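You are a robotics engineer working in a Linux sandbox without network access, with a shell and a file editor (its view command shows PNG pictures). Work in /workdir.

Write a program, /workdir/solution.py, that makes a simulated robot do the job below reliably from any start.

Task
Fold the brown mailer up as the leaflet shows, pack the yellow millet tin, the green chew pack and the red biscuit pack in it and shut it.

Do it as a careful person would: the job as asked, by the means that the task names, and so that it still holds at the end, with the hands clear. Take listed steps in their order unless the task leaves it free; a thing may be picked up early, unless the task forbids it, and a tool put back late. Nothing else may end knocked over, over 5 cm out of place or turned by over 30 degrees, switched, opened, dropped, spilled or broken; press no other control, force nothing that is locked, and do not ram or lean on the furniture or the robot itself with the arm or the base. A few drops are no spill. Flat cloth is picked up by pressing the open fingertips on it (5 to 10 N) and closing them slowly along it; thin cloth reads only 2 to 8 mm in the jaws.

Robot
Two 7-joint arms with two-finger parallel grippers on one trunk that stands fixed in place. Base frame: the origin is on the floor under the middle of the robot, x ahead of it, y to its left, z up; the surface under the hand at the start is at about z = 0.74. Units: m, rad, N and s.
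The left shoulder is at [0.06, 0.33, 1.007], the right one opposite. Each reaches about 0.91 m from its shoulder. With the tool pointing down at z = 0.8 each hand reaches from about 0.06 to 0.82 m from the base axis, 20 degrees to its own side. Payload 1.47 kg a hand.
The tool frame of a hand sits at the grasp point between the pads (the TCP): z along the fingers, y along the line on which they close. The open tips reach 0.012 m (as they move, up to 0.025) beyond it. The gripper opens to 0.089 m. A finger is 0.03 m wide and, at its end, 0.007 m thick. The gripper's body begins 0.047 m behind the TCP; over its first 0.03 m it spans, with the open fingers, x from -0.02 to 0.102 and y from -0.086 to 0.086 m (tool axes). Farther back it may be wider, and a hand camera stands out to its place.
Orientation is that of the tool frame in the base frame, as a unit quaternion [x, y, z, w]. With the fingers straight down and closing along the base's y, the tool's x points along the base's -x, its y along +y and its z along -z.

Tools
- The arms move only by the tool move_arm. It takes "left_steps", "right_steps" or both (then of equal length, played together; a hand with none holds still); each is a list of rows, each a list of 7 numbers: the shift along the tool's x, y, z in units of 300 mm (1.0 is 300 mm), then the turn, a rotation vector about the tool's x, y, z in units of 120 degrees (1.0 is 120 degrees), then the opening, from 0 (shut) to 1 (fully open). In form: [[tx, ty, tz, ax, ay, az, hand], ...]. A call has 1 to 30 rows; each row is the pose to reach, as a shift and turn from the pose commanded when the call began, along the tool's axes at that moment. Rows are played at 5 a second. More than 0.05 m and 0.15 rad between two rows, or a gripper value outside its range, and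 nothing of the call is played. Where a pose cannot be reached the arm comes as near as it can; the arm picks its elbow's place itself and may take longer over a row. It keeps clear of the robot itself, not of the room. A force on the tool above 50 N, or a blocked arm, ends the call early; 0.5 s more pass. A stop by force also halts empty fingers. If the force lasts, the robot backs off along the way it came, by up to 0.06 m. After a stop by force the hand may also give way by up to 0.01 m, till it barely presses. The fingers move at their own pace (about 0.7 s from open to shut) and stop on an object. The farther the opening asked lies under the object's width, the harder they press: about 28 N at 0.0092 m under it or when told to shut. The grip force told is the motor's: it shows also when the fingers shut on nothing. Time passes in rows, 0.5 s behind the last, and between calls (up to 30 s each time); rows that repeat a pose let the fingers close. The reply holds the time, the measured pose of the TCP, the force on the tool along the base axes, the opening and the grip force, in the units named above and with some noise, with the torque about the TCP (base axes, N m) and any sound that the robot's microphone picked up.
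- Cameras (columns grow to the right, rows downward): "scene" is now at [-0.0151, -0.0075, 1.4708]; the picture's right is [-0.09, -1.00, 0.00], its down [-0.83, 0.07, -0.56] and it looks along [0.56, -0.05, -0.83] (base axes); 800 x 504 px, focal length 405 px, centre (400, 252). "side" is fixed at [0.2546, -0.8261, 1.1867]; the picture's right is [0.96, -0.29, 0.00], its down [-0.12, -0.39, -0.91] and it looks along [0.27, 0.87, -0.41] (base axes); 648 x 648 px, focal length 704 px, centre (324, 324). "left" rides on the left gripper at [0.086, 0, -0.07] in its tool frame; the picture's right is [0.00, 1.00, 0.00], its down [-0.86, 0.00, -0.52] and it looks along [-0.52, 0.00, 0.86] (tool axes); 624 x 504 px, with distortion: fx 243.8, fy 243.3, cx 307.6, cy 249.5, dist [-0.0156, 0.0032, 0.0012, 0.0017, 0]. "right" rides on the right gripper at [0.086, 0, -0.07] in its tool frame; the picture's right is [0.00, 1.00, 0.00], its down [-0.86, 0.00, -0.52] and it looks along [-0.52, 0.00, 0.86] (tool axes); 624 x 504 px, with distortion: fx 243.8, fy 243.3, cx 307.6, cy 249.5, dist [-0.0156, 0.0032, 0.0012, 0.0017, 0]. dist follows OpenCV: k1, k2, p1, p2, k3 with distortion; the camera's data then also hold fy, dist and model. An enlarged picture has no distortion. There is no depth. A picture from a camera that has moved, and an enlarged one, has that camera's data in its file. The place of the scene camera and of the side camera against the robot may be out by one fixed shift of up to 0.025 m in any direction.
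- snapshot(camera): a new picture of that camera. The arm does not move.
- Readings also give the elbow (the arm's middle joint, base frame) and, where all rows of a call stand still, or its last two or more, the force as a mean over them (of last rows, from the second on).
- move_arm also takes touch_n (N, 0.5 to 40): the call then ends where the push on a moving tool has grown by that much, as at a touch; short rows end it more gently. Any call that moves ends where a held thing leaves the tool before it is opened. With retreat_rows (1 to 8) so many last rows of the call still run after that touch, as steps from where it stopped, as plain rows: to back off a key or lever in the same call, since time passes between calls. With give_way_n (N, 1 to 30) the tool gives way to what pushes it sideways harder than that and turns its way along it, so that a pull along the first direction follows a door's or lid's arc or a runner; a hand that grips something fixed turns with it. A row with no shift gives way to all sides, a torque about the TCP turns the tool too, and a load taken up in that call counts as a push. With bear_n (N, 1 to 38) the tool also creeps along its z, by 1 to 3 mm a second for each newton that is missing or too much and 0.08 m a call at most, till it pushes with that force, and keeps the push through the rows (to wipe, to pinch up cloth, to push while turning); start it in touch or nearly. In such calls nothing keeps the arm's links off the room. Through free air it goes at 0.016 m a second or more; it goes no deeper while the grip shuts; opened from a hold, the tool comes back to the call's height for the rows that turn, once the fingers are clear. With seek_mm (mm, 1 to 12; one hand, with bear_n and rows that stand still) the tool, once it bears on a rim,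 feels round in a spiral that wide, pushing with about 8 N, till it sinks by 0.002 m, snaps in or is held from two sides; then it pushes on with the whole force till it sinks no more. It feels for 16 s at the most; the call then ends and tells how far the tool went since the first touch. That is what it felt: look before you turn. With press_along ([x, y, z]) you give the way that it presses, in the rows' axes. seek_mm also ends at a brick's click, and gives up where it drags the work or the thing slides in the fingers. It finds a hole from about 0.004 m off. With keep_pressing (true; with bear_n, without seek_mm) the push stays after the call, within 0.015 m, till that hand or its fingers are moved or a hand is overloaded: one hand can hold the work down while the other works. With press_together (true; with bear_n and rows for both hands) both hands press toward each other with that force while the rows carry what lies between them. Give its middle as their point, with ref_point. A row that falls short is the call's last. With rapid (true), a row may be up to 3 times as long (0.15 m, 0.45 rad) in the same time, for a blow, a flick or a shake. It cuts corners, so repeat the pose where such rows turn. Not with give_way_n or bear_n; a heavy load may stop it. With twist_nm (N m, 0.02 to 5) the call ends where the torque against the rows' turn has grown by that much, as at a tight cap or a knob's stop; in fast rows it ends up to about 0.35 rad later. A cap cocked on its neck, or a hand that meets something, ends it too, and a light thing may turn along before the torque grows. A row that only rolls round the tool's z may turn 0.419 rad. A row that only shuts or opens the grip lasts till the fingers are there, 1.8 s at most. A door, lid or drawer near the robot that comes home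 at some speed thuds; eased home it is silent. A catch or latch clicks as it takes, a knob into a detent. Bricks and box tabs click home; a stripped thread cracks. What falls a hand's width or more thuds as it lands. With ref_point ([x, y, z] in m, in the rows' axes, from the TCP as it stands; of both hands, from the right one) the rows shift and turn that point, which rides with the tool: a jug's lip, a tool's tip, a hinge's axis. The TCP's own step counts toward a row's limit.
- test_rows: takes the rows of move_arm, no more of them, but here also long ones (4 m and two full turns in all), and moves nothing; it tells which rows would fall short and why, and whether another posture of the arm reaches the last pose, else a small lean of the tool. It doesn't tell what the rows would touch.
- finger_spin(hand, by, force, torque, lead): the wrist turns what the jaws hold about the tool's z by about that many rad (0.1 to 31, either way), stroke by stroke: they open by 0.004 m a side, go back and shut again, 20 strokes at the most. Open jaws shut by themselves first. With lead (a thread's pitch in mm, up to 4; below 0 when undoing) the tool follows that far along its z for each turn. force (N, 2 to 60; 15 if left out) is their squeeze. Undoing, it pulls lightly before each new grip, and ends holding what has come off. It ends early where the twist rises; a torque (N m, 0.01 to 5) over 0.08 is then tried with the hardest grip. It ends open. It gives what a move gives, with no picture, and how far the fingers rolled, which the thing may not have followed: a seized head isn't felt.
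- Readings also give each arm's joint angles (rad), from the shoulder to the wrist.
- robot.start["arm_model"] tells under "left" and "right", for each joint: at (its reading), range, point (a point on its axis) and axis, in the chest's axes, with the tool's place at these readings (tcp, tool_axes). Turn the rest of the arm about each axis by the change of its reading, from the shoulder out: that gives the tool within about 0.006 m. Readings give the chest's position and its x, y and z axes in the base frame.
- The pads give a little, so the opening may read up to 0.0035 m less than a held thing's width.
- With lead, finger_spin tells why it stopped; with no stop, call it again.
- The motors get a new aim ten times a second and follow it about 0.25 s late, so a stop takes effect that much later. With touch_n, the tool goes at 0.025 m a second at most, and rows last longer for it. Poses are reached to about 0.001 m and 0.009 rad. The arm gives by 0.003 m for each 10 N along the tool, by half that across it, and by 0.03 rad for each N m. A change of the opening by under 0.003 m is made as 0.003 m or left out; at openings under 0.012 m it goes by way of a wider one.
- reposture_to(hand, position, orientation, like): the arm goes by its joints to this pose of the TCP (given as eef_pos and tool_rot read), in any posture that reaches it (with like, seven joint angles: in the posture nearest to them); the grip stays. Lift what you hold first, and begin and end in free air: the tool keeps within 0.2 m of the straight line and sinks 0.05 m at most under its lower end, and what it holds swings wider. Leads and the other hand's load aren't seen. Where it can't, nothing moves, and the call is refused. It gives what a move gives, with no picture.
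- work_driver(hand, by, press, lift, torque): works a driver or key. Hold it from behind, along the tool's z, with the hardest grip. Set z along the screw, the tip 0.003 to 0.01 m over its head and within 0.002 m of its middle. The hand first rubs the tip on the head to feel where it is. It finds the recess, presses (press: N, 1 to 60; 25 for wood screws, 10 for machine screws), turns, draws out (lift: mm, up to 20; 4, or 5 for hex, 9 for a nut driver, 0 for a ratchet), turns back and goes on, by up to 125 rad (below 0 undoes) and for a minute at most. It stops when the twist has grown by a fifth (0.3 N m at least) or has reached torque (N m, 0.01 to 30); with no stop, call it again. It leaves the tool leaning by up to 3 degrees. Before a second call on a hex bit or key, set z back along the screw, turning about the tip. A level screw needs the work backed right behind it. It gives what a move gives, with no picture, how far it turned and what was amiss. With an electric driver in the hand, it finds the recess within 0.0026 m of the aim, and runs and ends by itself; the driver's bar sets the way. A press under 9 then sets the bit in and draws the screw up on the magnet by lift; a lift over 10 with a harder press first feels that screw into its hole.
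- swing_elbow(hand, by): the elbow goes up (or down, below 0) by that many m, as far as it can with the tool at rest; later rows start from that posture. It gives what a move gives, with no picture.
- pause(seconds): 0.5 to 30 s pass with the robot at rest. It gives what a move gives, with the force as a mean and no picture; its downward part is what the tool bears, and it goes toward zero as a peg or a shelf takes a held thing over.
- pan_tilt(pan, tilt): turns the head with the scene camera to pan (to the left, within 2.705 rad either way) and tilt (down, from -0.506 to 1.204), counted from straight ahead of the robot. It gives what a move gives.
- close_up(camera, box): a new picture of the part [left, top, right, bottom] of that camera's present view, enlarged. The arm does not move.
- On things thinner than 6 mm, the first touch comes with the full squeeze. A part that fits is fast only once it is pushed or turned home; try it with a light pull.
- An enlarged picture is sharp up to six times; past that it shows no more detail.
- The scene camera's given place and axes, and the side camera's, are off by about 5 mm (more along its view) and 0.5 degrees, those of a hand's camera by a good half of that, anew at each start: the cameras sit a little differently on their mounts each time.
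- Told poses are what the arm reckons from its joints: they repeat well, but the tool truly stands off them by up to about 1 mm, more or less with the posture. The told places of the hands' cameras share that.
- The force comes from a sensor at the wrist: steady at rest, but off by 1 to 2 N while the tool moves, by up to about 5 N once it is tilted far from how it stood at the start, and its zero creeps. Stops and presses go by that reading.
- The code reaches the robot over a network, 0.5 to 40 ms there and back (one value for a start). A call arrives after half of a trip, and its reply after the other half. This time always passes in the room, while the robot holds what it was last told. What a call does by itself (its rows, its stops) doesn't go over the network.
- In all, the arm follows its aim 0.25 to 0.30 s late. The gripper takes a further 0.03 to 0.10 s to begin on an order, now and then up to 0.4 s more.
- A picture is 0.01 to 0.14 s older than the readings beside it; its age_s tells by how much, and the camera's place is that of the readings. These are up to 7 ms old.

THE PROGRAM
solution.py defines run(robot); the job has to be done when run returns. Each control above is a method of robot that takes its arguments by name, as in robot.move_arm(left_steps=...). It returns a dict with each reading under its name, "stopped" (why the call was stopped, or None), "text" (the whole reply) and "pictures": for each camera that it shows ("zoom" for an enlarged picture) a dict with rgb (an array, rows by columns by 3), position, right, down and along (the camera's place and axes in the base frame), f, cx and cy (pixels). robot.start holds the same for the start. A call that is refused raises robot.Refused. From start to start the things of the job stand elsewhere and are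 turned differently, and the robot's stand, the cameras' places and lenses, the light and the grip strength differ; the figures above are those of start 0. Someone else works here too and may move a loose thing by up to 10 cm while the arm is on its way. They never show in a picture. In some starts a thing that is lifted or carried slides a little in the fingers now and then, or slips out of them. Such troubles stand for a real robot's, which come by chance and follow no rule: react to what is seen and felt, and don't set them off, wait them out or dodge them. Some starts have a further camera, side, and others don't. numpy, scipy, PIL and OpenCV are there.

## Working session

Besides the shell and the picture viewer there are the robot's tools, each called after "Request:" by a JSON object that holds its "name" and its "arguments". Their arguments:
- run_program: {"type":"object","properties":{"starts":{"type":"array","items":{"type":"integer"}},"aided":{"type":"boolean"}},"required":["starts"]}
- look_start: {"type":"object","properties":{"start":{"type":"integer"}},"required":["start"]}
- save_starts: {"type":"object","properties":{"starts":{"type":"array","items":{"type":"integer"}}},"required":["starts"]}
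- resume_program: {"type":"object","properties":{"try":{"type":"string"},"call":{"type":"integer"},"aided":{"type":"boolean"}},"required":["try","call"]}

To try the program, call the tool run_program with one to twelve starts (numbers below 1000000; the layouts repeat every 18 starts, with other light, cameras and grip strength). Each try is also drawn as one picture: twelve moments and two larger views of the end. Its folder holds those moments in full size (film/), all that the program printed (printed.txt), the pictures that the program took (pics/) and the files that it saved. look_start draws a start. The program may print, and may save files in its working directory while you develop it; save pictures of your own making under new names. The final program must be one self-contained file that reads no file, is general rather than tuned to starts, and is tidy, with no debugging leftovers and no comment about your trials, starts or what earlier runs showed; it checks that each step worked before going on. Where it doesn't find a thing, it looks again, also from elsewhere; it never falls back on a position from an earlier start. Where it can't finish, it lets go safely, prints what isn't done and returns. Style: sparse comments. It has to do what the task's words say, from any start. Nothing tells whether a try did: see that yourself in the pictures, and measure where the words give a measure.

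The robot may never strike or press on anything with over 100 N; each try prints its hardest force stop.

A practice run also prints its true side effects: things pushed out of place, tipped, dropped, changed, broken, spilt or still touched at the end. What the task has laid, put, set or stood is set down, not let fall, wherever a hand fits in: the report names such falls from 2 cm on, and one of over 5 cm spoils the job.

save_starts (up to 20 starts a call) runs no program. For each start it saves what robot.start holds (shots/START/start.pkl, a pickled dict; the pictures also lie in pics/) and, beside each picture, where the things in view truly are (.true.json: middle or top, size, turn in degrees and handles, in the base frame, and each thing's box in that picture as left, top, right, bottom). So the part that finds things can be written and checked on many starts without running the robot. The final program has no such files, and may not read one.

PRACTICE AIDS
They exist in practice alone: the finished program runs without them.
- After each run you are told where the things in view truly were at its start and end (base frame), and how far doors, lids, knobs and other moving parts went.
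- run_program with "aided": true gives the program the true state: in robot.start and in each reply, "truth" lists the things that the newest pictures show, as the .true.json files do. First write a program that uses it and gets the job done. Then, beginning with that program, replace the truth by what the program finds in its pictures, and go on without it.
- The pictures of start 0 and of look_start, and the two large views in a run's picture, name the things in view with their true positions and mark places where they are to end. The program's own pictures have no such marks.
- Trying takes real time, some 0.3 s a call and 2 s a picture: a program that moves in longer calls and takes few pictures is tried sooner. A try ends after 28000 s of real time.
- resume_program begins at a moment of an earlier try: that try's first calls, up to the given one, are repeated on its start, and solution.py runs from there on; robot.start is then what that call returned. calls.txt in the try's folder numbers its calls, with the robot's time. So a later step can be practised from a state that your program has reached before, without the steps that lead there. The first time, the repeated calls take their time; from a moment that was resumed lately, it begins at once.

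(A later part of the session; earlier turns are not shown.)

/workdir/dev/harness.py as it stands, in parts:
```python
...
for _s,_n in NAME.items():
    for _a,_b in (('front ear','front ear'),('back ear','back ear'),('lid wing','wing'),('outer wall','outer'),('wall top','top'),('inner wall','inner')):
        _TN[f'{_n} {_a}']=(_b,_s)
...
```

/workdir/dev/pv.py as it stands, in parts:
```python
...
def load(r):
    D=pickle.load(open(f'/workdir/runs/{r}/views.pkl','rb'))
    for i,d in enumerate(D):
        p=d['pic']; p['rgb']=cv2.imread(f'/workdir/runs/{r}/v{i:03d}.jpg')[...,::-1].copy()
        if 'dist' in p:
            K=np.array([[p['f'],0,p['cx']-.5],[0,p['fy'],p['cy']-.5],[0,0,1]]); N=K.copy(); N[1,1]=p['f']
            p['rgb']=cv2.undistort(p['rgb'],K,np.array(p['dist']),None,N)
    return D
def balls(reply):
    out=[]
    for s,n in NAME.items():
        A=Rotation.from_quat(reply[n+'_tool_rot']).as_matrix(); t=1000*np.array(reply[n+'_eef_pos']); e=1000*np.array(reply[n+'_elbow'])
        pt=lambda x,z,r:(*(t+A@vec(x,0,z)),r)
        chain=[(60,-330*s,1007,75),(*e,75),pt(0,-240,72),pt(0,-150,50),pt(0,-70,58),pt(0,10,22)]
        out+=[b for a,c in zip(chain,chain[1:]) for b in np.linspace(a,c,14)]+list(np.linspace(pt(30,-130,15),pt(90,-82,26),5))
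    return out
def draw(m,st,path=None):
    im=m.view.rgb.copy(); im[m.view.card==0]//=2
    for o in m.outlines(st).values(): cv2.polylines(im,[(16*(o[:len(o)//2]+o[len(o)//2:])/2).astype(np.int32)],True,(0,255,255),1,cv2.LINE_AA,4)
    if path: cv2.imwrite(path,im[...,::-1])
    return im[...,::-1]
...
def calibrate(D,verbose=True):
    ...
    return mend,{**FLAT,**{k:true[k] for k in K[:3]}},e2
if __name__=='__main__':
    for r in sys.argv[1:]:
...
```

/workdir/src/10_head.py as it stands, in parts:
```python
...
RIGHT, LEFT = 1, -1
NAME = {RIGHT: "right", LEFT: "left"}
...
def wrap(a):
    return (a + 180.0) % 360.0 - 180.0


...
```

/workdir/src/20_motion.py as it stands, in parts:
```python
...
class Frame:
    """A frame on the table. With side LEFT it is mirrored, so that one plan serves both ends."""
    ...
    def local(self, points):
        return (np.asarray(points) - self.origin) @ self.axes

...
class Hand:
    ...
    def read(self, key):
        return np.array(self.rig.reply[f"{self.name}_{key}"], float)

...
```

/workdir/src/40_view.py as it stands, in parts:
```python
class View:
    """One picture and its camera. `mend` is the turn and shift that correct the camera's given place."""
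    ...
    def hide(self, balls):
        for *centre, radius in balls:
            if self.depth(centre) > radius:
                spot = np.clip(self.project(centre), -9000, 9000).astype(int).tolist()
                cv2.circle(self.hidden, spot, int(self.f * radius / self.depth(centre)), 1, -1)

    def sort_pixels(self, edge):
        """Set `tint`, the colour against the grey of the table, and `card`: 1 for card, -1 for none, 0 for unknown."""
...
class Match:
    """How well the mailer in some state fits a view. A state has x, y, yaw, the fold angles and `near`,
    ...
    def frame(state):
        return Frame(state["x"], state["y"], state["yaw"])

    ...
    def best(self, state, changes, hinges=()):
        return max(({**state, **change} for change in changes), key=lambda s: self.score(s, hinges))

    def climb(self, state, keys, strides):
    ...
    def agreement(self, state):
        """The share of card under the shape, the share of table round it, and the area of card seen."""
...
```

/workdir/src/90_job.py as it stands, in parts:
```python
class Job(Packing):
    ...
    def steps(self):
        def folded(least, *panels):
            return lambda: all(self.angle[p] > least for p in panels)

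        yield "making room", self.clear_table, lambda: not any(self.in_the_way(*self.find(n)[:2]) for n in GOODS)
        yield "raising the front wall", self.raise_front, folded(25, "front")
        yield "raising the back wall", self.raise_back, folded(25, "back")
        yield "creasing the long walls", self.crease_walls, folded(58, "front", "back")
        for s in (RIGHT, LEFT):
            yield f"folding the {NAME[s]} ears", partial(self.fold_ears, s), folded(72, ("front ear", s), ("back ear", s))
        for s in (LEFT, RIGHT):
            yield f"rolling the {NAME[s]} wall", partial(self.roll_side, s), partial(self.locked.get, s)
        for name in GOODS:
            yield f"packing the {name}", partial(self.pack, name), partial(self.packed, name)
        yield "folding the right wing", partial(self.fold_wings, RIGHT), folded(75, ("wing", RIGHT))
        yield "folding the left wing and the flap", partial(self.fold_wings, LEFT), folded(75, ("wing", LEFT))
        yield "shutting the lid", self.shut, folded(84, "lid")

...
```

```bash
cd /workdir; cat > dev/pv2.py <<'E'
exec(open('/workdir/dev/pv.py').read().replace("__name__=='__main__'","False"))
def short(k): return k if isinstance(k,str) else NAME[k[1]][0].upper()+k[0].replace(' ear','E').replace('front','f').replace('back','b')
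def scan(h,*r): return [{h:float(a)} for a in range(*r)]
def loose(tag):
    s=LEFT if 'left' in tag else RIGHT
    if 'raising the front' in tag: return [scan('front',0,90,5)]
    if 'raising the back' in tag: return [scan('back',0,90,5)]
    if 'creasing' in tag: return [scan('front',30,95,4),scan('back',30,95,4)]
    if 'ears' in tag: return [scan('front',50,95,4),scan(('front ear',s),0,100,6),scan(('back ear',s),0,100,6)]
    if 'rolling' in tag: return [scan('front',50,95,4),scan('back',50,95,4),[dict(zip([(k,s) for k in('outer','top','inner')],a)) for a in((0,0,0),(45,0,0),(50,50,0),(50,55,50),(90,90,90))]]
    if 'wing' in tag: return [scan(('wing',s),0,100,6)]+([scan('flap',0,70,5)] if s==LEFT else [])
    if 'shut' in tag: return [[{'lid':a,'flap':b} for a,b in((0,50),(20,60),(45,60),(60,60),(70,100),(80,97),(90,90))]]
    return []
def look(v,st,groups):
    M=Match(v,st); P=('x','y','yaw')
    hs=list({h for g in groups for h in g[0]})
    st=M.climb(st,P,(16,6,2))
    for k in range(2):
        for g in groups: st=M.best(st,g+[{}],list(g[0]))
        st=M.climb(st,P,(4,2,1))
    extra=[h for h in('back',) if h not in hs and st[h]>20]
    st=M.climb(st,hs+extra,(4,2,1))
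    return M,M.climb(st,P,(1,.5,.25))
if __name__=='__main__':
  for r in sys.argv[1:]:
    D=load(r); mend,st,edge=calibrate(D,False); print(r); ims=[]
    for i,d in enumerate(D):
        if i<4 or d['tag'].startswith(('hand','held','find')): continue
        t=time.time(); v=View(d['pic'],mend); v.hide(balls(d['reply'])); v.sort_pixels(edge)
        T=np.array(d['frame'])
        if abs(wrap(st['yaw']-T[2]))>10 and st['front']<10: st['yaw']=T[2]+8
        M,st=look(v,st,loose(d['tag']))
        e=Frame(*T).local(Match.frame(st).origin)[:2]
        A=' '.join(f"{short(k)}={st[k]:.0f}/{a:.0f}" for k,a in d['ang'].items() if k in d['fresh'] and abs(st[k]-a)>4)
        print(f"{i:2d} {d['tag'][:20]:20s} {e} {wrap(st['yaw']-T[2]):4.1f} {np.round(M.agreement(st)[:2],2).tolist()} {M.agreement(st)[2]/1000:.0f} {time.time()-t:.1f}s",A)
        draw(M,st,f'/tmp/f_{r}_{i}.png')
E
python3 dev/pv2.py 048_start14 048_start1
```

```text
048_start14
 6 making room          [ 2.2 -1.3]  0.2 [0.98, 0.98] 104 0.1s 
 7 raising the front wa [ 2.2 -1.3]  0.2 [0.98, 0.98] 104 0.1s 
 8 raising the front wa [ 2.7 -1.7]  0.1 [0.98, 0.96] 86 0.2s 
 9 raising the front wa [ 2.3 -1.8] -0.4 [0.98, 0.97] 78 0.2s 
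10 raising the front wa [1.6 0.4] -0.1 [0.96, 0.95] 87 0.2s 
11 raising the front wa [2.8 0. ] -0.2 [0.99, 0.93] 96 0.2s 
12 raising the front wa [ 1.7 -0.2] -0.2 [0.99, 0.96] 82 0.2s front=-6/0
13 raising the front wa [ 1.7 -0.2] -0.1 [0.98, 0.97] 74 0.2s 
14 raising the back wal [ 3.5 -0. ] -0.1 [0.85, 0.99] 52 0.1s 
15 raising the back wal [ 0.3 10.7] -3.1 [0.86, 0.83] 68 0.2s back=62/44
16 creasing the long wa [3.5 0.1] -0.4 [0.99, 0.91] 112 0.2s 
17 creasing the long wa [ 3.7 -0.4] -0.3 [0.98, 0.99] 105 0.2s 
18 creasing the long wa [4.2 3.9] -0.1 [0.98, 0.97] 96 0.2s front=60/80
19 folding the right ea [3.6 1.7] -0.4 [0.83, 0.93] 56 0.3s front=59/90 RfE=2/-3
20 folding the right ea [4.  0.1] -0.5 [0.99, 0.89] 104 0.2s 
21 folding the left ear [2.  1.2] -0.5 [0.99, 0.92] 68 0.3s 
22 folding the left ear [3.  0.1]  0.1 [0.98, 0.94] 101 0.2s LfE=0/87
23 rolling the left wal [3.4 1.5]  0.2 [0.98, 0.88] 73 0.2s back=79/84 LfE=0/87 RbE=82/90
24 rolling the left wal [3.8 2.2] -0.2 [0.98, 0.88] 82 0.2s LfE=0/90
25 rolling the right wa [3.4 1.9] -0.7 [0.98, 0.91] 66 0.2s LbE=85/90 LfE=0/90 front=59/90
26 rolling the right wa [3.7 4.1] -0.1 [0.97, 0.86] 68 0.2s LfE=0/90 RbE=82/90 Rinner=94/90
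28 packing the green ch [4.5 3.4]  0.3 [0.94, 0.99] 23 0.1s front=57/90 RbE=82/90 Rinner=94/90
30 packing the green ch [4.2 3.8]  0.1 [0.96, 0.87] 67 0.1s LfE=0/90 RbE=82/90 Rinner=94/90
32 packing the red bisc [4.5 3.9]  0.1 [0.94, 0.96] 17 0.1s LbE=85/90 LfE=0/90 front=57/90
34 packing the red bisc [4.5 4.1] -0.1 [0.95, 0.88] 65 0.1s LfE=0/90 RbE=82/90 Rinner=94/90
36 packing the yellow m [4.3 3.6]  0.0 [0.91, 0.99] 23 0.1s LfE=0/90 front=57/90 Rinner=94/90
38 packing the yellow m [4.2 3.6]  0.0 [0.94, 0.87] 65 0.1s LfE=0/90 Rinner=94/90
39 folding the right wi [3.2 3.9]  0.1 [0.92, 0.8] 51 0.2s LbE=85/90 back=77/89 LfE=0/90 front=57/90 Rinner=94/90
40 folding the right wi [2.2 3.4]  3.9 [0.91, 0.85] 66 0.2s LfE=0/90 RbE=82/90 Rwing=86/90 Rinner=94/90
41 folding the left win [2.8 5.8]  3.8 [0.92, 0.86] 46 0.2s back=73/89 LfE=0/90 front=57/90 RbE=82/90 Rwing=86/90 Rinner=94/90
42 folding the left win [2.  6.4]  3.5 [0.76, 0.9] 50 0.2s LfE=0/90 flap=-19/51 RbE=82/90 Rwing=86/90 Rinner=94/90
43 shutting the lid     [1.  6.2]  3.4 [0.76, 0.88] 49 0.1s LbE=85/90 back=71/89 LfE=0/90 front=57/90 flap=-19/51 Rwing=86/90
44 shutting the lid     [4.  3.2] -0.1 [0.9, 1.0] 31 0.2s Linner=89/93 LfE=0/90 RbE=82/90 Rwing=86/90 Rinner=94/90
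048_start1
 6 making room          [ 1.5 -0.3] -0.5 [0.98, 0.98] 102 0.1s 
 7 raising the front wa [2.2 0.4] -0.5 [0.98, 0.98] 102 0.1s 
 8 raising the front wa [1.6 0.6] -0.2 [0.99, 0.96] 93 0.2s 
 9 raising the front wa [0.9 0.9] -0.3 [0.99, 0.95] 92 0.1s 
10 raising the front wa [0.1 0.4] -0.1 [0.99, 0.97] 78 0.1s front=-5/0
11 raising the front wa [-0.2  0.5] -0.0 [0.98, 0.97] 69 0.1s 
12 raising the back wal [-0.1  2.3] -0.5 [0.79, 0.97] 43 0.1s 
13 raising the back wal [-9.7 34.4] -10.5 [0.83, 0.62] 60 0.2s back=50/44
14 creasing the long wa [0.9 1.1] -0.4 [0.98, 0.9] 111 0.2s 
15 creasing the long wa [1.4 0.7] -0.5 [0.98, 0.99] 103 0.2s 
16 creasing the long wa [1.3 5.9] -0.7 [0.98, 0.93] 97 0.2s LfE=0/-6 RfE=0/-6 front=54/83
17 folding the right ea [0.5 4.4] -0.3 [0.84, 0.87] 61 0.2s LfE=0/-6 front=54/90
18 folding the right ea [1.2 3.6] -0.5 [0.98, 0.87] 105 0.2s LfE=0/-6
19 folding the left ear [1.1 5.3] -0.5 [0.98, 0.84] 77 0.2s front=54/90
20 folding the left ear [0.  0.8] -0.2 [0.98, 0.87] 102 0.2s 
21 rolling the left wal [2.4 1.6] -0.1 [0.99, 0.92] 74 0.2s RbE=80/90
22 rolling the left wal [2.5 2. ] -0.4 [0.99, 0.93] 82 0.2s 
23 rolling the right wa [2.1 1.9] -0.9 [0.94, 0.77] 69 0.2s LbE=85/90 back=62/88
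24 rolling the right wa [2.1 1.4] -0.2 [0.98, 0.95] 68 0.2s Rinner=94/89 RbE=80/90
26 packing the green ch [3.2 1.2] -0.1 [0.96, 0.99] 27 0.1s Rinner=94/89 front=58/90 RbE=80/90
28 packing the green ch [2.3 2.5] -0.4 [0.97, 0.96] 67 0.1s Rinner=94/89 RbE=80/90
30 packing the red bisc [2.3 1.7] -0.5 [0.93, 0.99] 26 0.1s LbE=85/90 front=58/90
32 packing the red bisc [2.3 2.5] -0.4 [0.96, 0.96] 66 0.1s Rinner=94/89 RbE=80/90
34 packing the yellow m [1.7 1.4] -0.3 [0.91, 0.99] 25 0.1s Rinner=94/89 front=58/90 RbE=80/90
36 packing the yellow m [2.3 2.1] -0.1 [0.95, 0.96] 65 0.1s Rinner=94/89
37 folding the right wi [1.1 1.9] -0.1 [0.95, 0.94] 46 0.2s LbE=85/90 Rinner=94/89 front=58/90
38 folding the right wi [2.1 2.3] -0.4 [0.95, 0.94] 62 0.2s Rinner=94/89 RbE=80/90
39 folding the left win [2.9 1.2] -0.6 [0.96, 0.93] 43 0.2s Rinner=94/89 front=58/90 RbE=80/90
40 folding the left win [2.9 1. ]  0.3 [0.92, 1.0] 45 0.2s Rinner=94/89 RbE=80/90 flap=56/51
41 shutting the lid     [2.9 1.2] -0.4 [0.92, 0.99] 45 0.1s LbE=85/90 front=58/90 flap=56/51
42 shutting the lid     [2.3 0.9] -0.1 [0.95, 1.0] 31 0.1s Rinner=94/89 RbE=80/90
```

```bash
cd /workdir && ls -la . src dev && wc -l src/*.py && cat mk.sh
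```

```text
.:
total 120
drwxr-xr-x 10 agent agent  4096 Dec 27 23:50 .
drwxr-xr-x 22 root  root   4096 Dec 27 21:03 ..
drwxr-xr-x  2 agent agent  4096 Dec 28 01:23 __pycache__
drwxr-xr-x  2 agent agent  4096 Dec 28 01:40 dev
-rw-r--r--  1 agent agent  1058 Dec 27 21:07 geo.py
-rwxr-xr-x  1 agent agent   197 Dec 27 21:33 mk.sh
-rwxr-xr-x  1 agent agent   206 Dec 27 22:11 out.sh
drwxr-xr-x  2 agent agent  4096 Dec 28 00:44 pics
drwxr-xr-x 55 agent agent  4096 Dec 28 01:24 runs
drwxr-xr-x 20 agent agent  4096 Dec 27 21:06 shots
-rw-r--r--  1 agent agent 54331 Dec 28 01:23 solution.py
drwxr-xr-x  2 agent agent  4096 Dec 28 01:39 src
drwxr-xr-x  2 agent agent  4096 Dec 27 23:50 src_old
drwxr-xr-x  3 agent agent  4096 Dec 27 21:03 start0
-rw-r--r--  1 agent agent   745 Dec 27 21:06 summ.py

dev:
total 148
drwxr-xr-x  2 agent agent 4096 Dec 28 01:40 .
drwxr-xr-x 10 agent agent 4096 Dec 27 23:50 ..
-rw-r--r--  1 agent agent 1022 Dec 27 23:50 c1.py
-rw-r--r--  1 agent agent  684 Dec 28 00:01 c2.py
-rw-r--r--  1 agent agent 1389 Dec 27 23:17 clr.py
-rw-r--r--  1 agent agent  999 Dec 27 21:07 e1.py
-rw-r--r--  1 agent agent  961 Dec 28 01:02 e10.py
-rw-r--r--  1 agent agent  985 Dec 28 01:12 e11.py
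-rw-r--r--  1 agent agent  769 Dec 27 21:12 e2.py
-rw-r--r--  1 agent agent  914 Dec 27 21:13 e3.py
-rw-r--r--  1 agent agent 1559 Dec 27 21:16 e4.py
-rw-r--r--  1 agent agent 1789 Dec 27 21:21 e5.py
-rw-r--r--  1 agent agent 2003 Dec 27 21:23 e6.py
-rw-r--r--  1 agent agent  821 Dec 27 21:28 e7.py
-rw-r--r--  1 agent agent 1018 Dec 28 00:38 e8.py
-rw-r--r--  1 agent agent 1091 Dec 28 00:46 e9.py
-rw-r--r--  1 agent agent 1367 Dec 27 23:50 edges.py
-rw-r--r--  1 agent agent 5887 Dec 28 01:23 harness.py
-rw-r--r--  1 agent agent 3018 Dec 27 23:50 ik.py
-rw-r--r--  1 agent agent  514 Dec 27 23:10 ik2.py
-rw-r--r--  1 agent agent 4557 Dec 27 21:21 lib0.py
-rw-r--r--  1 agent agent 4668 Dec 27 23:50 model.py
-rw-r--r--  1 agent agent  490 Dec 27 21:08 mont.py
-rw-r--r--  1 agent agent  671 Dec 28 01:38 mv.py
-rw-r--r--  1 agent agent 2106 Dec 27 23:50 off.py
-rw-r--r--  1 agent agent 2967 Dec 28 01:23 p1.py
-rw-r--r--  1 agent agent 2965 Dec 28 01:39 pv.py
-rw-r--r--  1 agent agent 2300 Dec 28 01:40 pv2.py
-rw-r--r--  1 agent agent  861 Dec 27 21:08 rect.py
-rw-r--r--  1 agent agent  914 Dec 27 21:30 sil.py
-rw-r--r--  1 agent agent   65 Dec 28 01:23 t1.py
-rw-r--r--  1 agent agent  321 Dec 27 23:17 t2.py
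-rw-r--r--  1 agent agent  613 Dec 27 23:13 t3.py
-rw-r--r--  1 agent agent  802 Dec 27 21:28 tops.py

src:
total 76
drwxr-xr-x  2 agent agent  4096 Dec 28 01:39 .
drwxr-xr-x 10 agent agent  4096 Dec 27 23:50 ..
-rw-r--r--  1 agent agent  1202 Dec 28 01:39 10_head.py
-rw-r--r--  1 agent agent  8379 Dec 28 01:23 20_motion.py
-rw-r--r--  1 agent agent  2730 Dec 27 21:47 30_blank.py
-rw-r--r--  1 agent agent  6710 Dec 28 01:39 40_view.py
-rw-r--r--  1 agent agent  4853 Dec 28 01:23 50_grips.py
-rw-r--r--  1 agent agent 10684 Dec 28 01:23 60_fold.py
-rw-r--r--  1 agent agent  3049 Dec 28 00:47 70_lid.py
-rw-r--r--  1 agent agent  5403 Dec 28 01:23 80_goods.py
-rw-r--r--  1 agent agent  4428 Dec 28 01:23 90_job.py
   58 src/10_head.py
  195 src/20_motion.py
   61 src/30_blank.py
  134 src/40_view.py
  104 src/50_grips.py
  207 src/60_fold.py
   66 src/70_lid.py
  100 src/80_goods.py
  117 src/90_job.py
 1042 total
#!/bin/bash
cd /workdir
if [ -n "$1" ]; then cat src/*.py dev/model.py dev/harness.py "$@" > solution.py; else cat src/*.py > solution.py; fi
python3 -m py_compile solution.py && wc -l solution.py
```

```bash
cd /workdir && cat src/10_head.py src/20_motion.py src/30_blank.py src/40_view.py
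```

```text
"""Fold the roll-end mailer, pack the three goods in it and shut it.

Lengths are mm and angles degrees. The mailer's frame has its origin on the table under the middle
of the floor panel, x to the right as seen from the front wall, y toward the lid and z up.
"""
import re
from collections import namedtuple
from functools import partial

import cv2
import numpy as np
from scipy.spatial.transform import Rotation

RIGHT, LEFT = 1, -1
NAME = {RIGHT: "right", LEFT: "left"}
TABLE = 740.0
SPAN = 88.9
UP = np.array([0.0, 0.0, 1.0])
HALF = 1.45
FINGER = 5.5
SHOULDER = np.array([330.0, -390.0])
MIDDLE = np.array([0.0, 45.0, 0.0])

Good = namedtuple("Good", "size round slot")
GOODS = {
    "green chew pack": Good((75, 34), False, 59),
    "red biscuit pack": Good((60, 42), False, -55),
    "yellow millet tin": Good((51, 51), True, 4),
}


class Failed(Exception):
    pass


def cos(a):
    return np.cos(np.radians(a))


def sin(a):
    return np.sin(np.radians(a))


def wrap(a):
    return (a + 180.0) % 360.0 - 180.0


def turn(axis, a):
    return cv2.Rodrigues(np.radians(a) * np.asarray(axis, float))[0]


def rz(a):
    return turn((0, 0, 1), a)


def vec(*v):
    return np.array(v, float)


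# A pose is [x, y, z of the point between the fingertips, heading of the hand camera (not wrapped),
# lean of the hand toward x, lean toward y, opening].
def attitude(cam, lean_x=0.0, lean_y=0.0):
    return turn((-lean_y, lean_x, 0), 1.0) @ rz(cam) @ np.diag([1.0, -1.0, -1.0])


def bearing(axes, near):
    """The inverse of attitude, with the camera's heading nearest to the one given."""
    back = -axes[:, 2]
    lean = back[:2] / max(np.hypot(*back[:2]), 1e-9) * np.degrees(np.arctan2(np.hypot(*back[:2]), back[2]))
    x = turn((-lean[1], lean[0], 0), -1.0) @ axes[:, 0]
    return near + wrap(np.degrees(np.arctan2(x[1], x[0])) - near), *lean


def tip_reach(opening):
    return np.sqrt(55.0 ** 2 - (opening / 2 - 9.0) ** 2) - 29.9


def tcp(p):
    axes = attitude(*p[3:6])
    return p[:3] - axes[:, 2] * tip_reach(p[6]), axes


def step_to(start, goal):
    (place, axes), (to, rot) = tcp(start), tcp(goal)
    spin = Rotation.from_matrix(axes.T @ rot).as_rotvec(degrees=True)
    return vec(*((to - place) @ axes / 300.0), *(spin / 120.0), np.clip(goal[6] / SPAN, 0, 1)).tolist()


def pose(at, cam, lean=(0, 0), opening=0.0, point=(0, 0, 0)):
    """The pose that puts a point of the tool, given from between the fingertips, at a place."""
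    return vec(*(vec(*at) - attitude(cam, *lean) @ vec(*point)), cam, *lean, opening)


def against(point, normal, cam, lean=(0, 0), opening=0.0, finger=0):
    """The pose in which the fingertips, or the one on that side of the tool's y, just touch a face."""
    x, y, z = vec(*normal) @ attitude(cam, *lean)
    middle = finger * (opening + FINGER) / 2
    stand = max(max(15.0 * abs(x) - (s * opening / 2 - middle) * y,
                    15.0 * abs(x) - (s * (opening / 2 + FINGER) - middle) * y,
                    8.0 * abs(x) - (s * (opening / 2 + 13.0) - middle) * y + 10.0 * z)
                for s in ([finger] if finger else [-1, 1]))
    return pose(vec(*point) + stand * vec(*normal), cam, lean, opening, (0, middle, 0))


def moved(p, dx=0.0, dy=0.0, dz=0.0, opening=None):
    q = p + vec(dx, dy, dz, 0, 0, 0, 0)
    q[6] = p[6] if opening is None else opening
    return q


class Frame:
    """A frame on the table. With side LEFT it is mirrored, so that one plan serves both ends."""

    def __init__(self, x=0.0, y=0.0, yaw=-90.0, side=RIGHT):
        self.origin, self.yaw, self.side = vec(x, y, TABLE), -90.0 + wrap(yaw + 90.0), side
        self.axes = rz(yaw) @ np.diag([side, 1.0, 1.0])

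    def of(self, side):
        return Frame(*self.origin[:2], self.yaw, side)

    def heading(self, cam):
        return cam if self.side == RIGHT else -180.0 - cam

    def to_base(self, p):
        lean = self.axes[:2, :2] @ p[4:6]
        return vec(*(self.origin + self.axes @ p[:3]), self.heading(p[3]) + self.yaw, *lean, p[6])

    def from_base(self, p):
        lean = self.axes[:2, :2].T @ p[4:6]
        return vec(*self.local(p[:3]), self.heading(p[3] - self.yaw), *lean, p[6])

    def local(self, points):
        return (np.asarray(points) - self.origin) @ self.axes

    def world(self, points):
        return np.asarray(points) @ self.axes.T + self.origin


class Hand:
    def __init__(self, rig, side):
        self.rig, self.side, self.name = rig, side, NAME[side]
        self.aim = self.zero = None
        self.load = None

    def read(self, key):
        return np.array(self.rig.reply[f"{self.name}_{key}"], float)

    def width(self):
        return 1000.0 * float(self.read("width"))

    def grips(self):
        return float(self.read("finger_force")) > 4.5

    def measured(self, opening=None):
        axes = Rotation.from_quat(self.read("tool_rot")).as_matrix()
        near = self.aim[3] if self.aim is not None else self.side * (-145 - np.degrees(self.read("joint angles")[6])) - 180
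        opening = self.width() if opening is None else opening
        return vec(*(1000.0 * self.read("eef_pos") + axes[:, 2] * tip_reach(opening)), *bearing(axes, near), opening)

    def tare(self):
        self.zero = self.read("ft_force")

    def force(self, frame):
        return (self.read("ft_force") - self.zero) @ frame.axes

    def at(self, frame):
        return frame.from_base(self.aim)

    def felt(self, frame):
        return frame.from_base(self.measured())

    def go(self, frame, *poses, step=30.0, settle=0, **options):
        return self.rig.move({self: [frame.to_base(p) for p in poses]}, step, settle, **options)

    def unwind(self, frame, goal):
        """Go to a pose in free air by the joints, ending with the elbow up."""
        goal = frame.to_base(moved(goal, opening=self.aim[6]))
        place, axes = tcp(goal)
        roll = np.radians(-247.0 - Frame(side=self.side).from_base(goal)[3])
        self.rig.reply = self.rig.robot.reposture_to(
            hand=self.name, position=(place / 1000).tolist(), orientation=Rotation.from_matrix(axes).as_quat().tolist(),
            like=[0.82, -0.37, -0.51, 2.28, -0.19, 1.19, float(roll)])
        self.aim = goal
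        if self.rig.reply["stopped"]:
            self.rig.resync(self.rig.hands.values())
            raise Failed("the arm was stopped on its way")

    def bear(self, frame, force, rounds=8):
        """Shift the aim until what the hand touches pushes back with this force."""
        for _ in range(rounds):
            excess = self.force(frame) - force
            if np.abs(excess).max() < 1.0 + 0.06 * np.linalg.norm(force):
                break
            self.go(frame, moved(self.at(frame), *np.clip(0.45 * excess, -8, 8)), step=4, settle=1)


class Rig:
    def __init__(self, robot):
        self.robot, self.reply, self.clicks = robot, robot.start, 0
        self.hands = {side: Hand(self, side) for side in (RIGHT, LEFT)}
        for hand in self.hands.values():
            hand.aim = hand.measured()
            hand.tare()

    def move(self, plans, step=30.0, settle=0, **options):
        """Lead hands through equally long lists of poses. False if a touch that was asked for ended it."""
        hands = list(plans)
        goals = list(zip(*plans.values()))
        for _ in range(12):
            path, last = [], [h.aim for h in hands]
            for row in goals:
                need = max(max(np.linalg.norm((g - p)[:3]) / step, np.abs((g - p)[3:6]).sum() / 7.5,
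                               abs((g - p)[6]) / 25.0) for g, p in zip(row, last))
                n = max(1, int(np.ceil(need - 1e-6)))
                path += [[p + (g - p) * (k + 1) / n for g, p in zip(row, last)] for k in range(n)]
                last = row
            path += [last] * settle
            idle = {h: h.aim for h in self.hands.values() if h not in hands}
            goals = self.play(hands, path, options)
            if not goals:
                return True
            if "as much as was asked" in self.reply["stopped"]:
                return False
            if "held thing left" not in self.reply["stopped"] or any(h.load for h in hands):
                break
            # Card that slides off the fingers while it is folded ends the call and unloads both hands.
            hands += list(idle)
            goals = [[*row, *idle.values()] for row in goals]
        raise Failed(self.reply["stopped"])

    def play(self, hands, path, options):
        """Play rows of poses. Returns those that a stop has left over."""
        for start in range(0, len(path), 30):
            rows = path[start:start + 30]
            steps = {f"{hand.name}_steps": [step_to(hand.aim, row[i]) for row in rows] for i, hand in enumerate(hands)}
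            self.reply = self.robot.move_arm(**steps, **options)
            self.clicks += self.reply["text"].count("click")
            found = re.search(r"stopped in row (\d+)", self.reply["text"])
            done = min(int(found.group(1)), len(rows)) if found else len(rows)
            for hand, p in zip(hands, rows[done - 1]):
                hand.aim = p
            if self.reply["stopped"]:
                self.resync(hands if "as much as was asked" in self.reply["stopped"] else self.hands.values())
                return path[start + done - 1:]
            if "out of reach" in self.reply["text"]:
                self.resync(hands)
                raise Failed("out of reach")
        return []

    @staticmethod
    def resync(hands):
        for hand in hands:
            hand.aim = hand.measured(hand.aim[6])

def blank_panels():
    """name: (parent, point on the hinge, direction away from the hinge, outline), lying flat."""
    def both(half):
        return half + [(-x, y) for x, y in reversed(half)]

    ear = [(95, 59.5), (145, 59.5), (148, 62.5), (148, 106), (123, 118.5), (95, 120)]
    wing = [(87.4, 124.5), (98, 126), (110, 131.5), (123, 141), (135, 155), (145, 170), (145, 206), (87.4, 226)]
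    notch = [(11, -122.3), (9.5, -116.8), (5.5, -112.8), (0.1, -111.3)]
    flap = [(83, 232), (83, 270), (81.3, 278.4), (76.6, 285.6), (69.4, 290.3), (61, 292)]
    panels = {
        "floor": (None, (0, 0), (0, 0), both([(98.3, -56.3), (98.3, 56.3)])),
        "front": ("floor", (0, -56.3), (0, -1), both([(96.3, -56.3), (96.3, -122.3)] + notch)),
        "back": ("floor", (0, 56.3), (0, 1), both([(96.3, 56.3), (96.3, 122.8)])),
        "lid": ("back", (0, 122.8), (0, 1), both([(88, 122.8), (88, 232)])),
        "flap": ("lid", (0, 232), (0, 1), both(flap)),
    }
    for s in (RIGHT, LEFT):
        for name, parent, hinge, outline in (
                ("front ear", "front", 95, [(x, -y) for x, y in ear]),
                ("back ear", "back", 95, ear),
                ("wing", "lid", 87.4, wing),
                ("outer", "floor", 98.3, [(98.3, -57.8), (164.4, -57.8), (164.4, 57.8), (98.3, 57.8)]),
                ("top", ("outer", s), 164.4, [(164.4, -54.3), (171, -54.3), (171, 54.3), (164.4, 54.3)]),
                ("inner", ("top", s), 171, [(171, -54.3), (236, -51.5), (236, 51.5), (171, 54.3)])):
            panels[name, s] = (parent, (s * hinge, 0), (s, 0), [(s * x, y) for x, y in outline])
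    return panels


PANELS = blank_panels()


def placements(angles):
    """Rotation and shift that take each panel from the flat blank to its place at these fold angles."""
    out = {}
    for name, (parent, hinge, away, _) in PANELS.items():
        rot, shift = out.get(parent, (np.eye(3), np.zeros(3)))
        fold = turn((away[1], -away[0], 0), angles.get(name, 0.0))
        pivot = vec(*hinge, HALF)
        out[name] = rot @ fold, shift + rot @ (pivot - fold @ pivot)
    return out



class Crease:
    """A hinge seen end-on: a panel that lay along `away` folds toward `toward`."""

    def __init__(self, point, away, toward=(0, 0, 1)):
        self.point, self.away, self.toward = vec(*point), vec(*away), vec(*toward)

    def along(self, a):
        return self.away * cos(a) + self.toward * sin(a)

    def outward(self, a):
        return self.along(a - 90.0)

    def at(self, a, r, off=0.0):
        return self.point + r * self.along(a) + off * self.outward(a)

    def push(self, a, r, cam, lean=(0, 0), off=0.0):
        return against(self.at(a, r, HALF + off), self.outward(a), cam, lean)


class View:
    """One picture and its camera. `mend` is the turn and shift that correct the camera's given place."""

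    def __init__(self, picture, mend=(np.eye(3), 0.0)):
        self.rgb = picture["rgb"]
        self.place = mend[0] @ (1000.0 * vec(*picture["position"])) + mend[1]
        self.axes = np.array([picture[k] for k in ("right", "down", "along")]) @ mend[0].T
        self.f, self.centre = picture["f"], vec(picture["cx"], picture["cy"]) - 0.5
        self.hidden = np.zeros(self.rgb.shape[:2], np.uint8)
        self.log = np.log(cv2.GaussianBlur(self.rgb.astype(np.float32), (0, 0), 1.0) + 4.0)

    def depth(self, points):
        return (points - self.place) @ self.axes[2]

    def project(self, points):
        v = (points - self.place) @ self.axes.T
        return self.centre + self.f * v[..., :2] / np.maximum(v[..., 2:], 1.0)

    def ground(self, pixels=None, height=0.0):
        """Where the rays of these pixels, or of all, meet a level plane over the table."""
        if pixels is None:
            pixels = np.stack(np.indices(self.hidden.shape)[::-1], -1)
        rays = (pixels - self.centre) / self.f @ self.axes[:2] + self.axes[2]
        return self.place + rays * (TABLE + height - self.place[2]) / np.minimum(rays[..., 2:], -1e-3)

    def sample(self, image, points, outside=0):
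        u, v = np.moveaxis(self.project(points).astype(np.float32), -1, 0)
        return cv2.remap(image, np.atleast_2d(u), np.atleast_2d(v), cv2.INTER_LINEAR, borderValue=outside)

    def hide(self, balls):
        for *centre, radius in balls:
            if self.depth(centre) > radius:
                spot = np.clip(self.project(centre), -9000, 9000).astype(int).tolist()
                cv2.circle(self.hidden, spot, int(self.f * radius / self.depth(centre)), 1, -1)

    def sort_pixels(self, edge):
        """Set `tint`, the colour against the grey of the table, and `card`: 1 for card, -1 for none, 0 for unknown."""
        x, y, _ = np.moveaxis(self.ground(), -1, 0)
        light, warmth = self.log.mean(2), self.log[..., 0] - self.log[..., 2]
        known = (self.hidden == 0) & (x > edge + 3) & (abs(y) < 520)
        table = known & (x < edge + 450) & (light > np.percentile(light, 30))
        if table.sum() < 2000:
            raise Failed("the table is not in view")
        table &= abs(warmth - np.percentile(warmth[table], 20)) < 0.1
        grey = np.median(self.log[table], axis=0)
        self.tint = self.log - grey
        known &= light > grey.mean() - 1.9
        self.card = (known * np.clip((self.tint[..., 0] - self.tint[..., 2] - 0.33) / 0.2, -1, 1)).astype(np.float32)
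        self.slope = np.dstack(np.gradient(light)[::-1]) * (self.hidden == 0)[..., None]


def table_edge(view):
    """The near edge of the table, where the picture steps up in blue."""
    x, y = np.meshgrid(np.arange(180.0, 480.0), np.arange(-450.0, 450.0, 4.0), indexing="ij")
    blue = view.sample(view.rgb[..., 2].astype(np.float32), np.dstack([x, y, np.full_like(x, TABLE)]))
    step = np.median(blue[4:] - blue[:-4], axis=1)
    return x[2 + step.argmax(), 0]


class Match:
    """How well the mailer in some state fits a view. A state has x, y, yaw, the fold angles and `near`,
    by which the camera is nearer than given."""

    STEP = {"x": 1.0, "y": 1.0, "yaw": 0.4, "near": 3.0}
    SLABS = {name: np.array([(x, y, z) for z in (0, 2 * HALF) for x, y in p[3]]) for name, p in PANELS.items()}

    def __init__(self, view, before):
        self.view, self.before = view, before
        self.ray = self.frame(before).world(MIDDLE) - view.place
        self.pixel = np.linalg.norm(self.ray) / view.f
        self.ray /= np.linalg.norm(self.ray)

    @staticmethod
    def frame(state):
        return Frame(state["x"], state["y"], state["yaw"])

    def outlines(self, state):
        frame, nearer = self.frame(state), state.get("near", 0.0) * self.ray
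        return {name: self.view.project(frame.world(self.SLABS[name] @ rot.T + shift) - nearer)
                for name, (rot, shift) in placements(state).items()}

    def shape(self, outlines):
        mask = np.zeros_like(self.view.hidden)
        for outline in outlines.values():
            cv2.fillConvexPoly(mask, cv2.convexHull(np.clip(16 * outline, -2e5, 2e5).astype(np.int32)), 1, shift=4)
        return mask

    def rim(self, outline):
        """The length of a panel's outline along which the picture has an edge."""
        corner = (outline[:len(outline) // 2] + outline[len(outline) // 2:]) / 2
        side = np.roll(corner, -1, 0) - corner
        u, v = (corner + np.linspace(0.03, 0.97, 24)[:, None, None] * side).astype(np.float32).T
        slope = cv2.remap(self.view.slope, u, v, cv2.INTER_LINEAR)
        across = np.abs(slope[..., 0] * side[:, 1:] - slope[..., 1] * side[:, :1])
        return np.minimum(across * EDGE_GAIN / self.pixel, np.linalg.norm(side, axis=1)[:, None]).mean(1).sum() * self.pixel

    def score(self, state, hinges=()):
        """Card covered less table covered, in square mm. Edges of these panels add to it and changes cost a little."""
        outlines = self.outlines(state)
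        mask = self.shape(outlines)
        total = cv2.mean(self.view.card, mask)[0] * cv2.countNonZero(mask) * self.pixel ** 2
        return total + sum(RIM * self.rim(outlines[h]) - COST * abs(state[h] - self.before[h]) for h in hinges)

    def best(self, state, changes, hinges=()):
        return max(({**state, **change} for change in changes), key=lambda s: self.score(s, hinges))

    def climb(self, state, keys, strides):
        hinges = [k for k in keys if k in PANELS]
        top = self.score(state, hinges)
        for stride in strides:
            better = True
            while better:
                better = False
                for key in keys:
                    for sign in (1, -1):
                        trial = {**state, key: state.get(key, 0.0) + sign * stride * self.STEP.get(key, 1.0)}
                        score = self.score(trial, hinges)
                        if score > top + 1:
                            state, top, better = trial, score, True
                            break
        return state

    def agreement(self, state):
        """The share of card under the shape, the share of table round it, and the area of card seen."""
        mask = self.shape(self.outlines(state))
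        size = int(30 / self.pixel)
        inside, ring = self.view.card[mask > 0], self.view.card[cv2.dilate(mask, np.ones((size, size))) > mask]
        card = (inside > 0).sum()
        return card / max((inside != 0).sum(), 1), (ring < 0).sum() / max((ring != 0).sum(), 1), card * self.pixel ** 2


EDGE_GAIN, RIM, COST = 10.0, 4.0, 1.5
```

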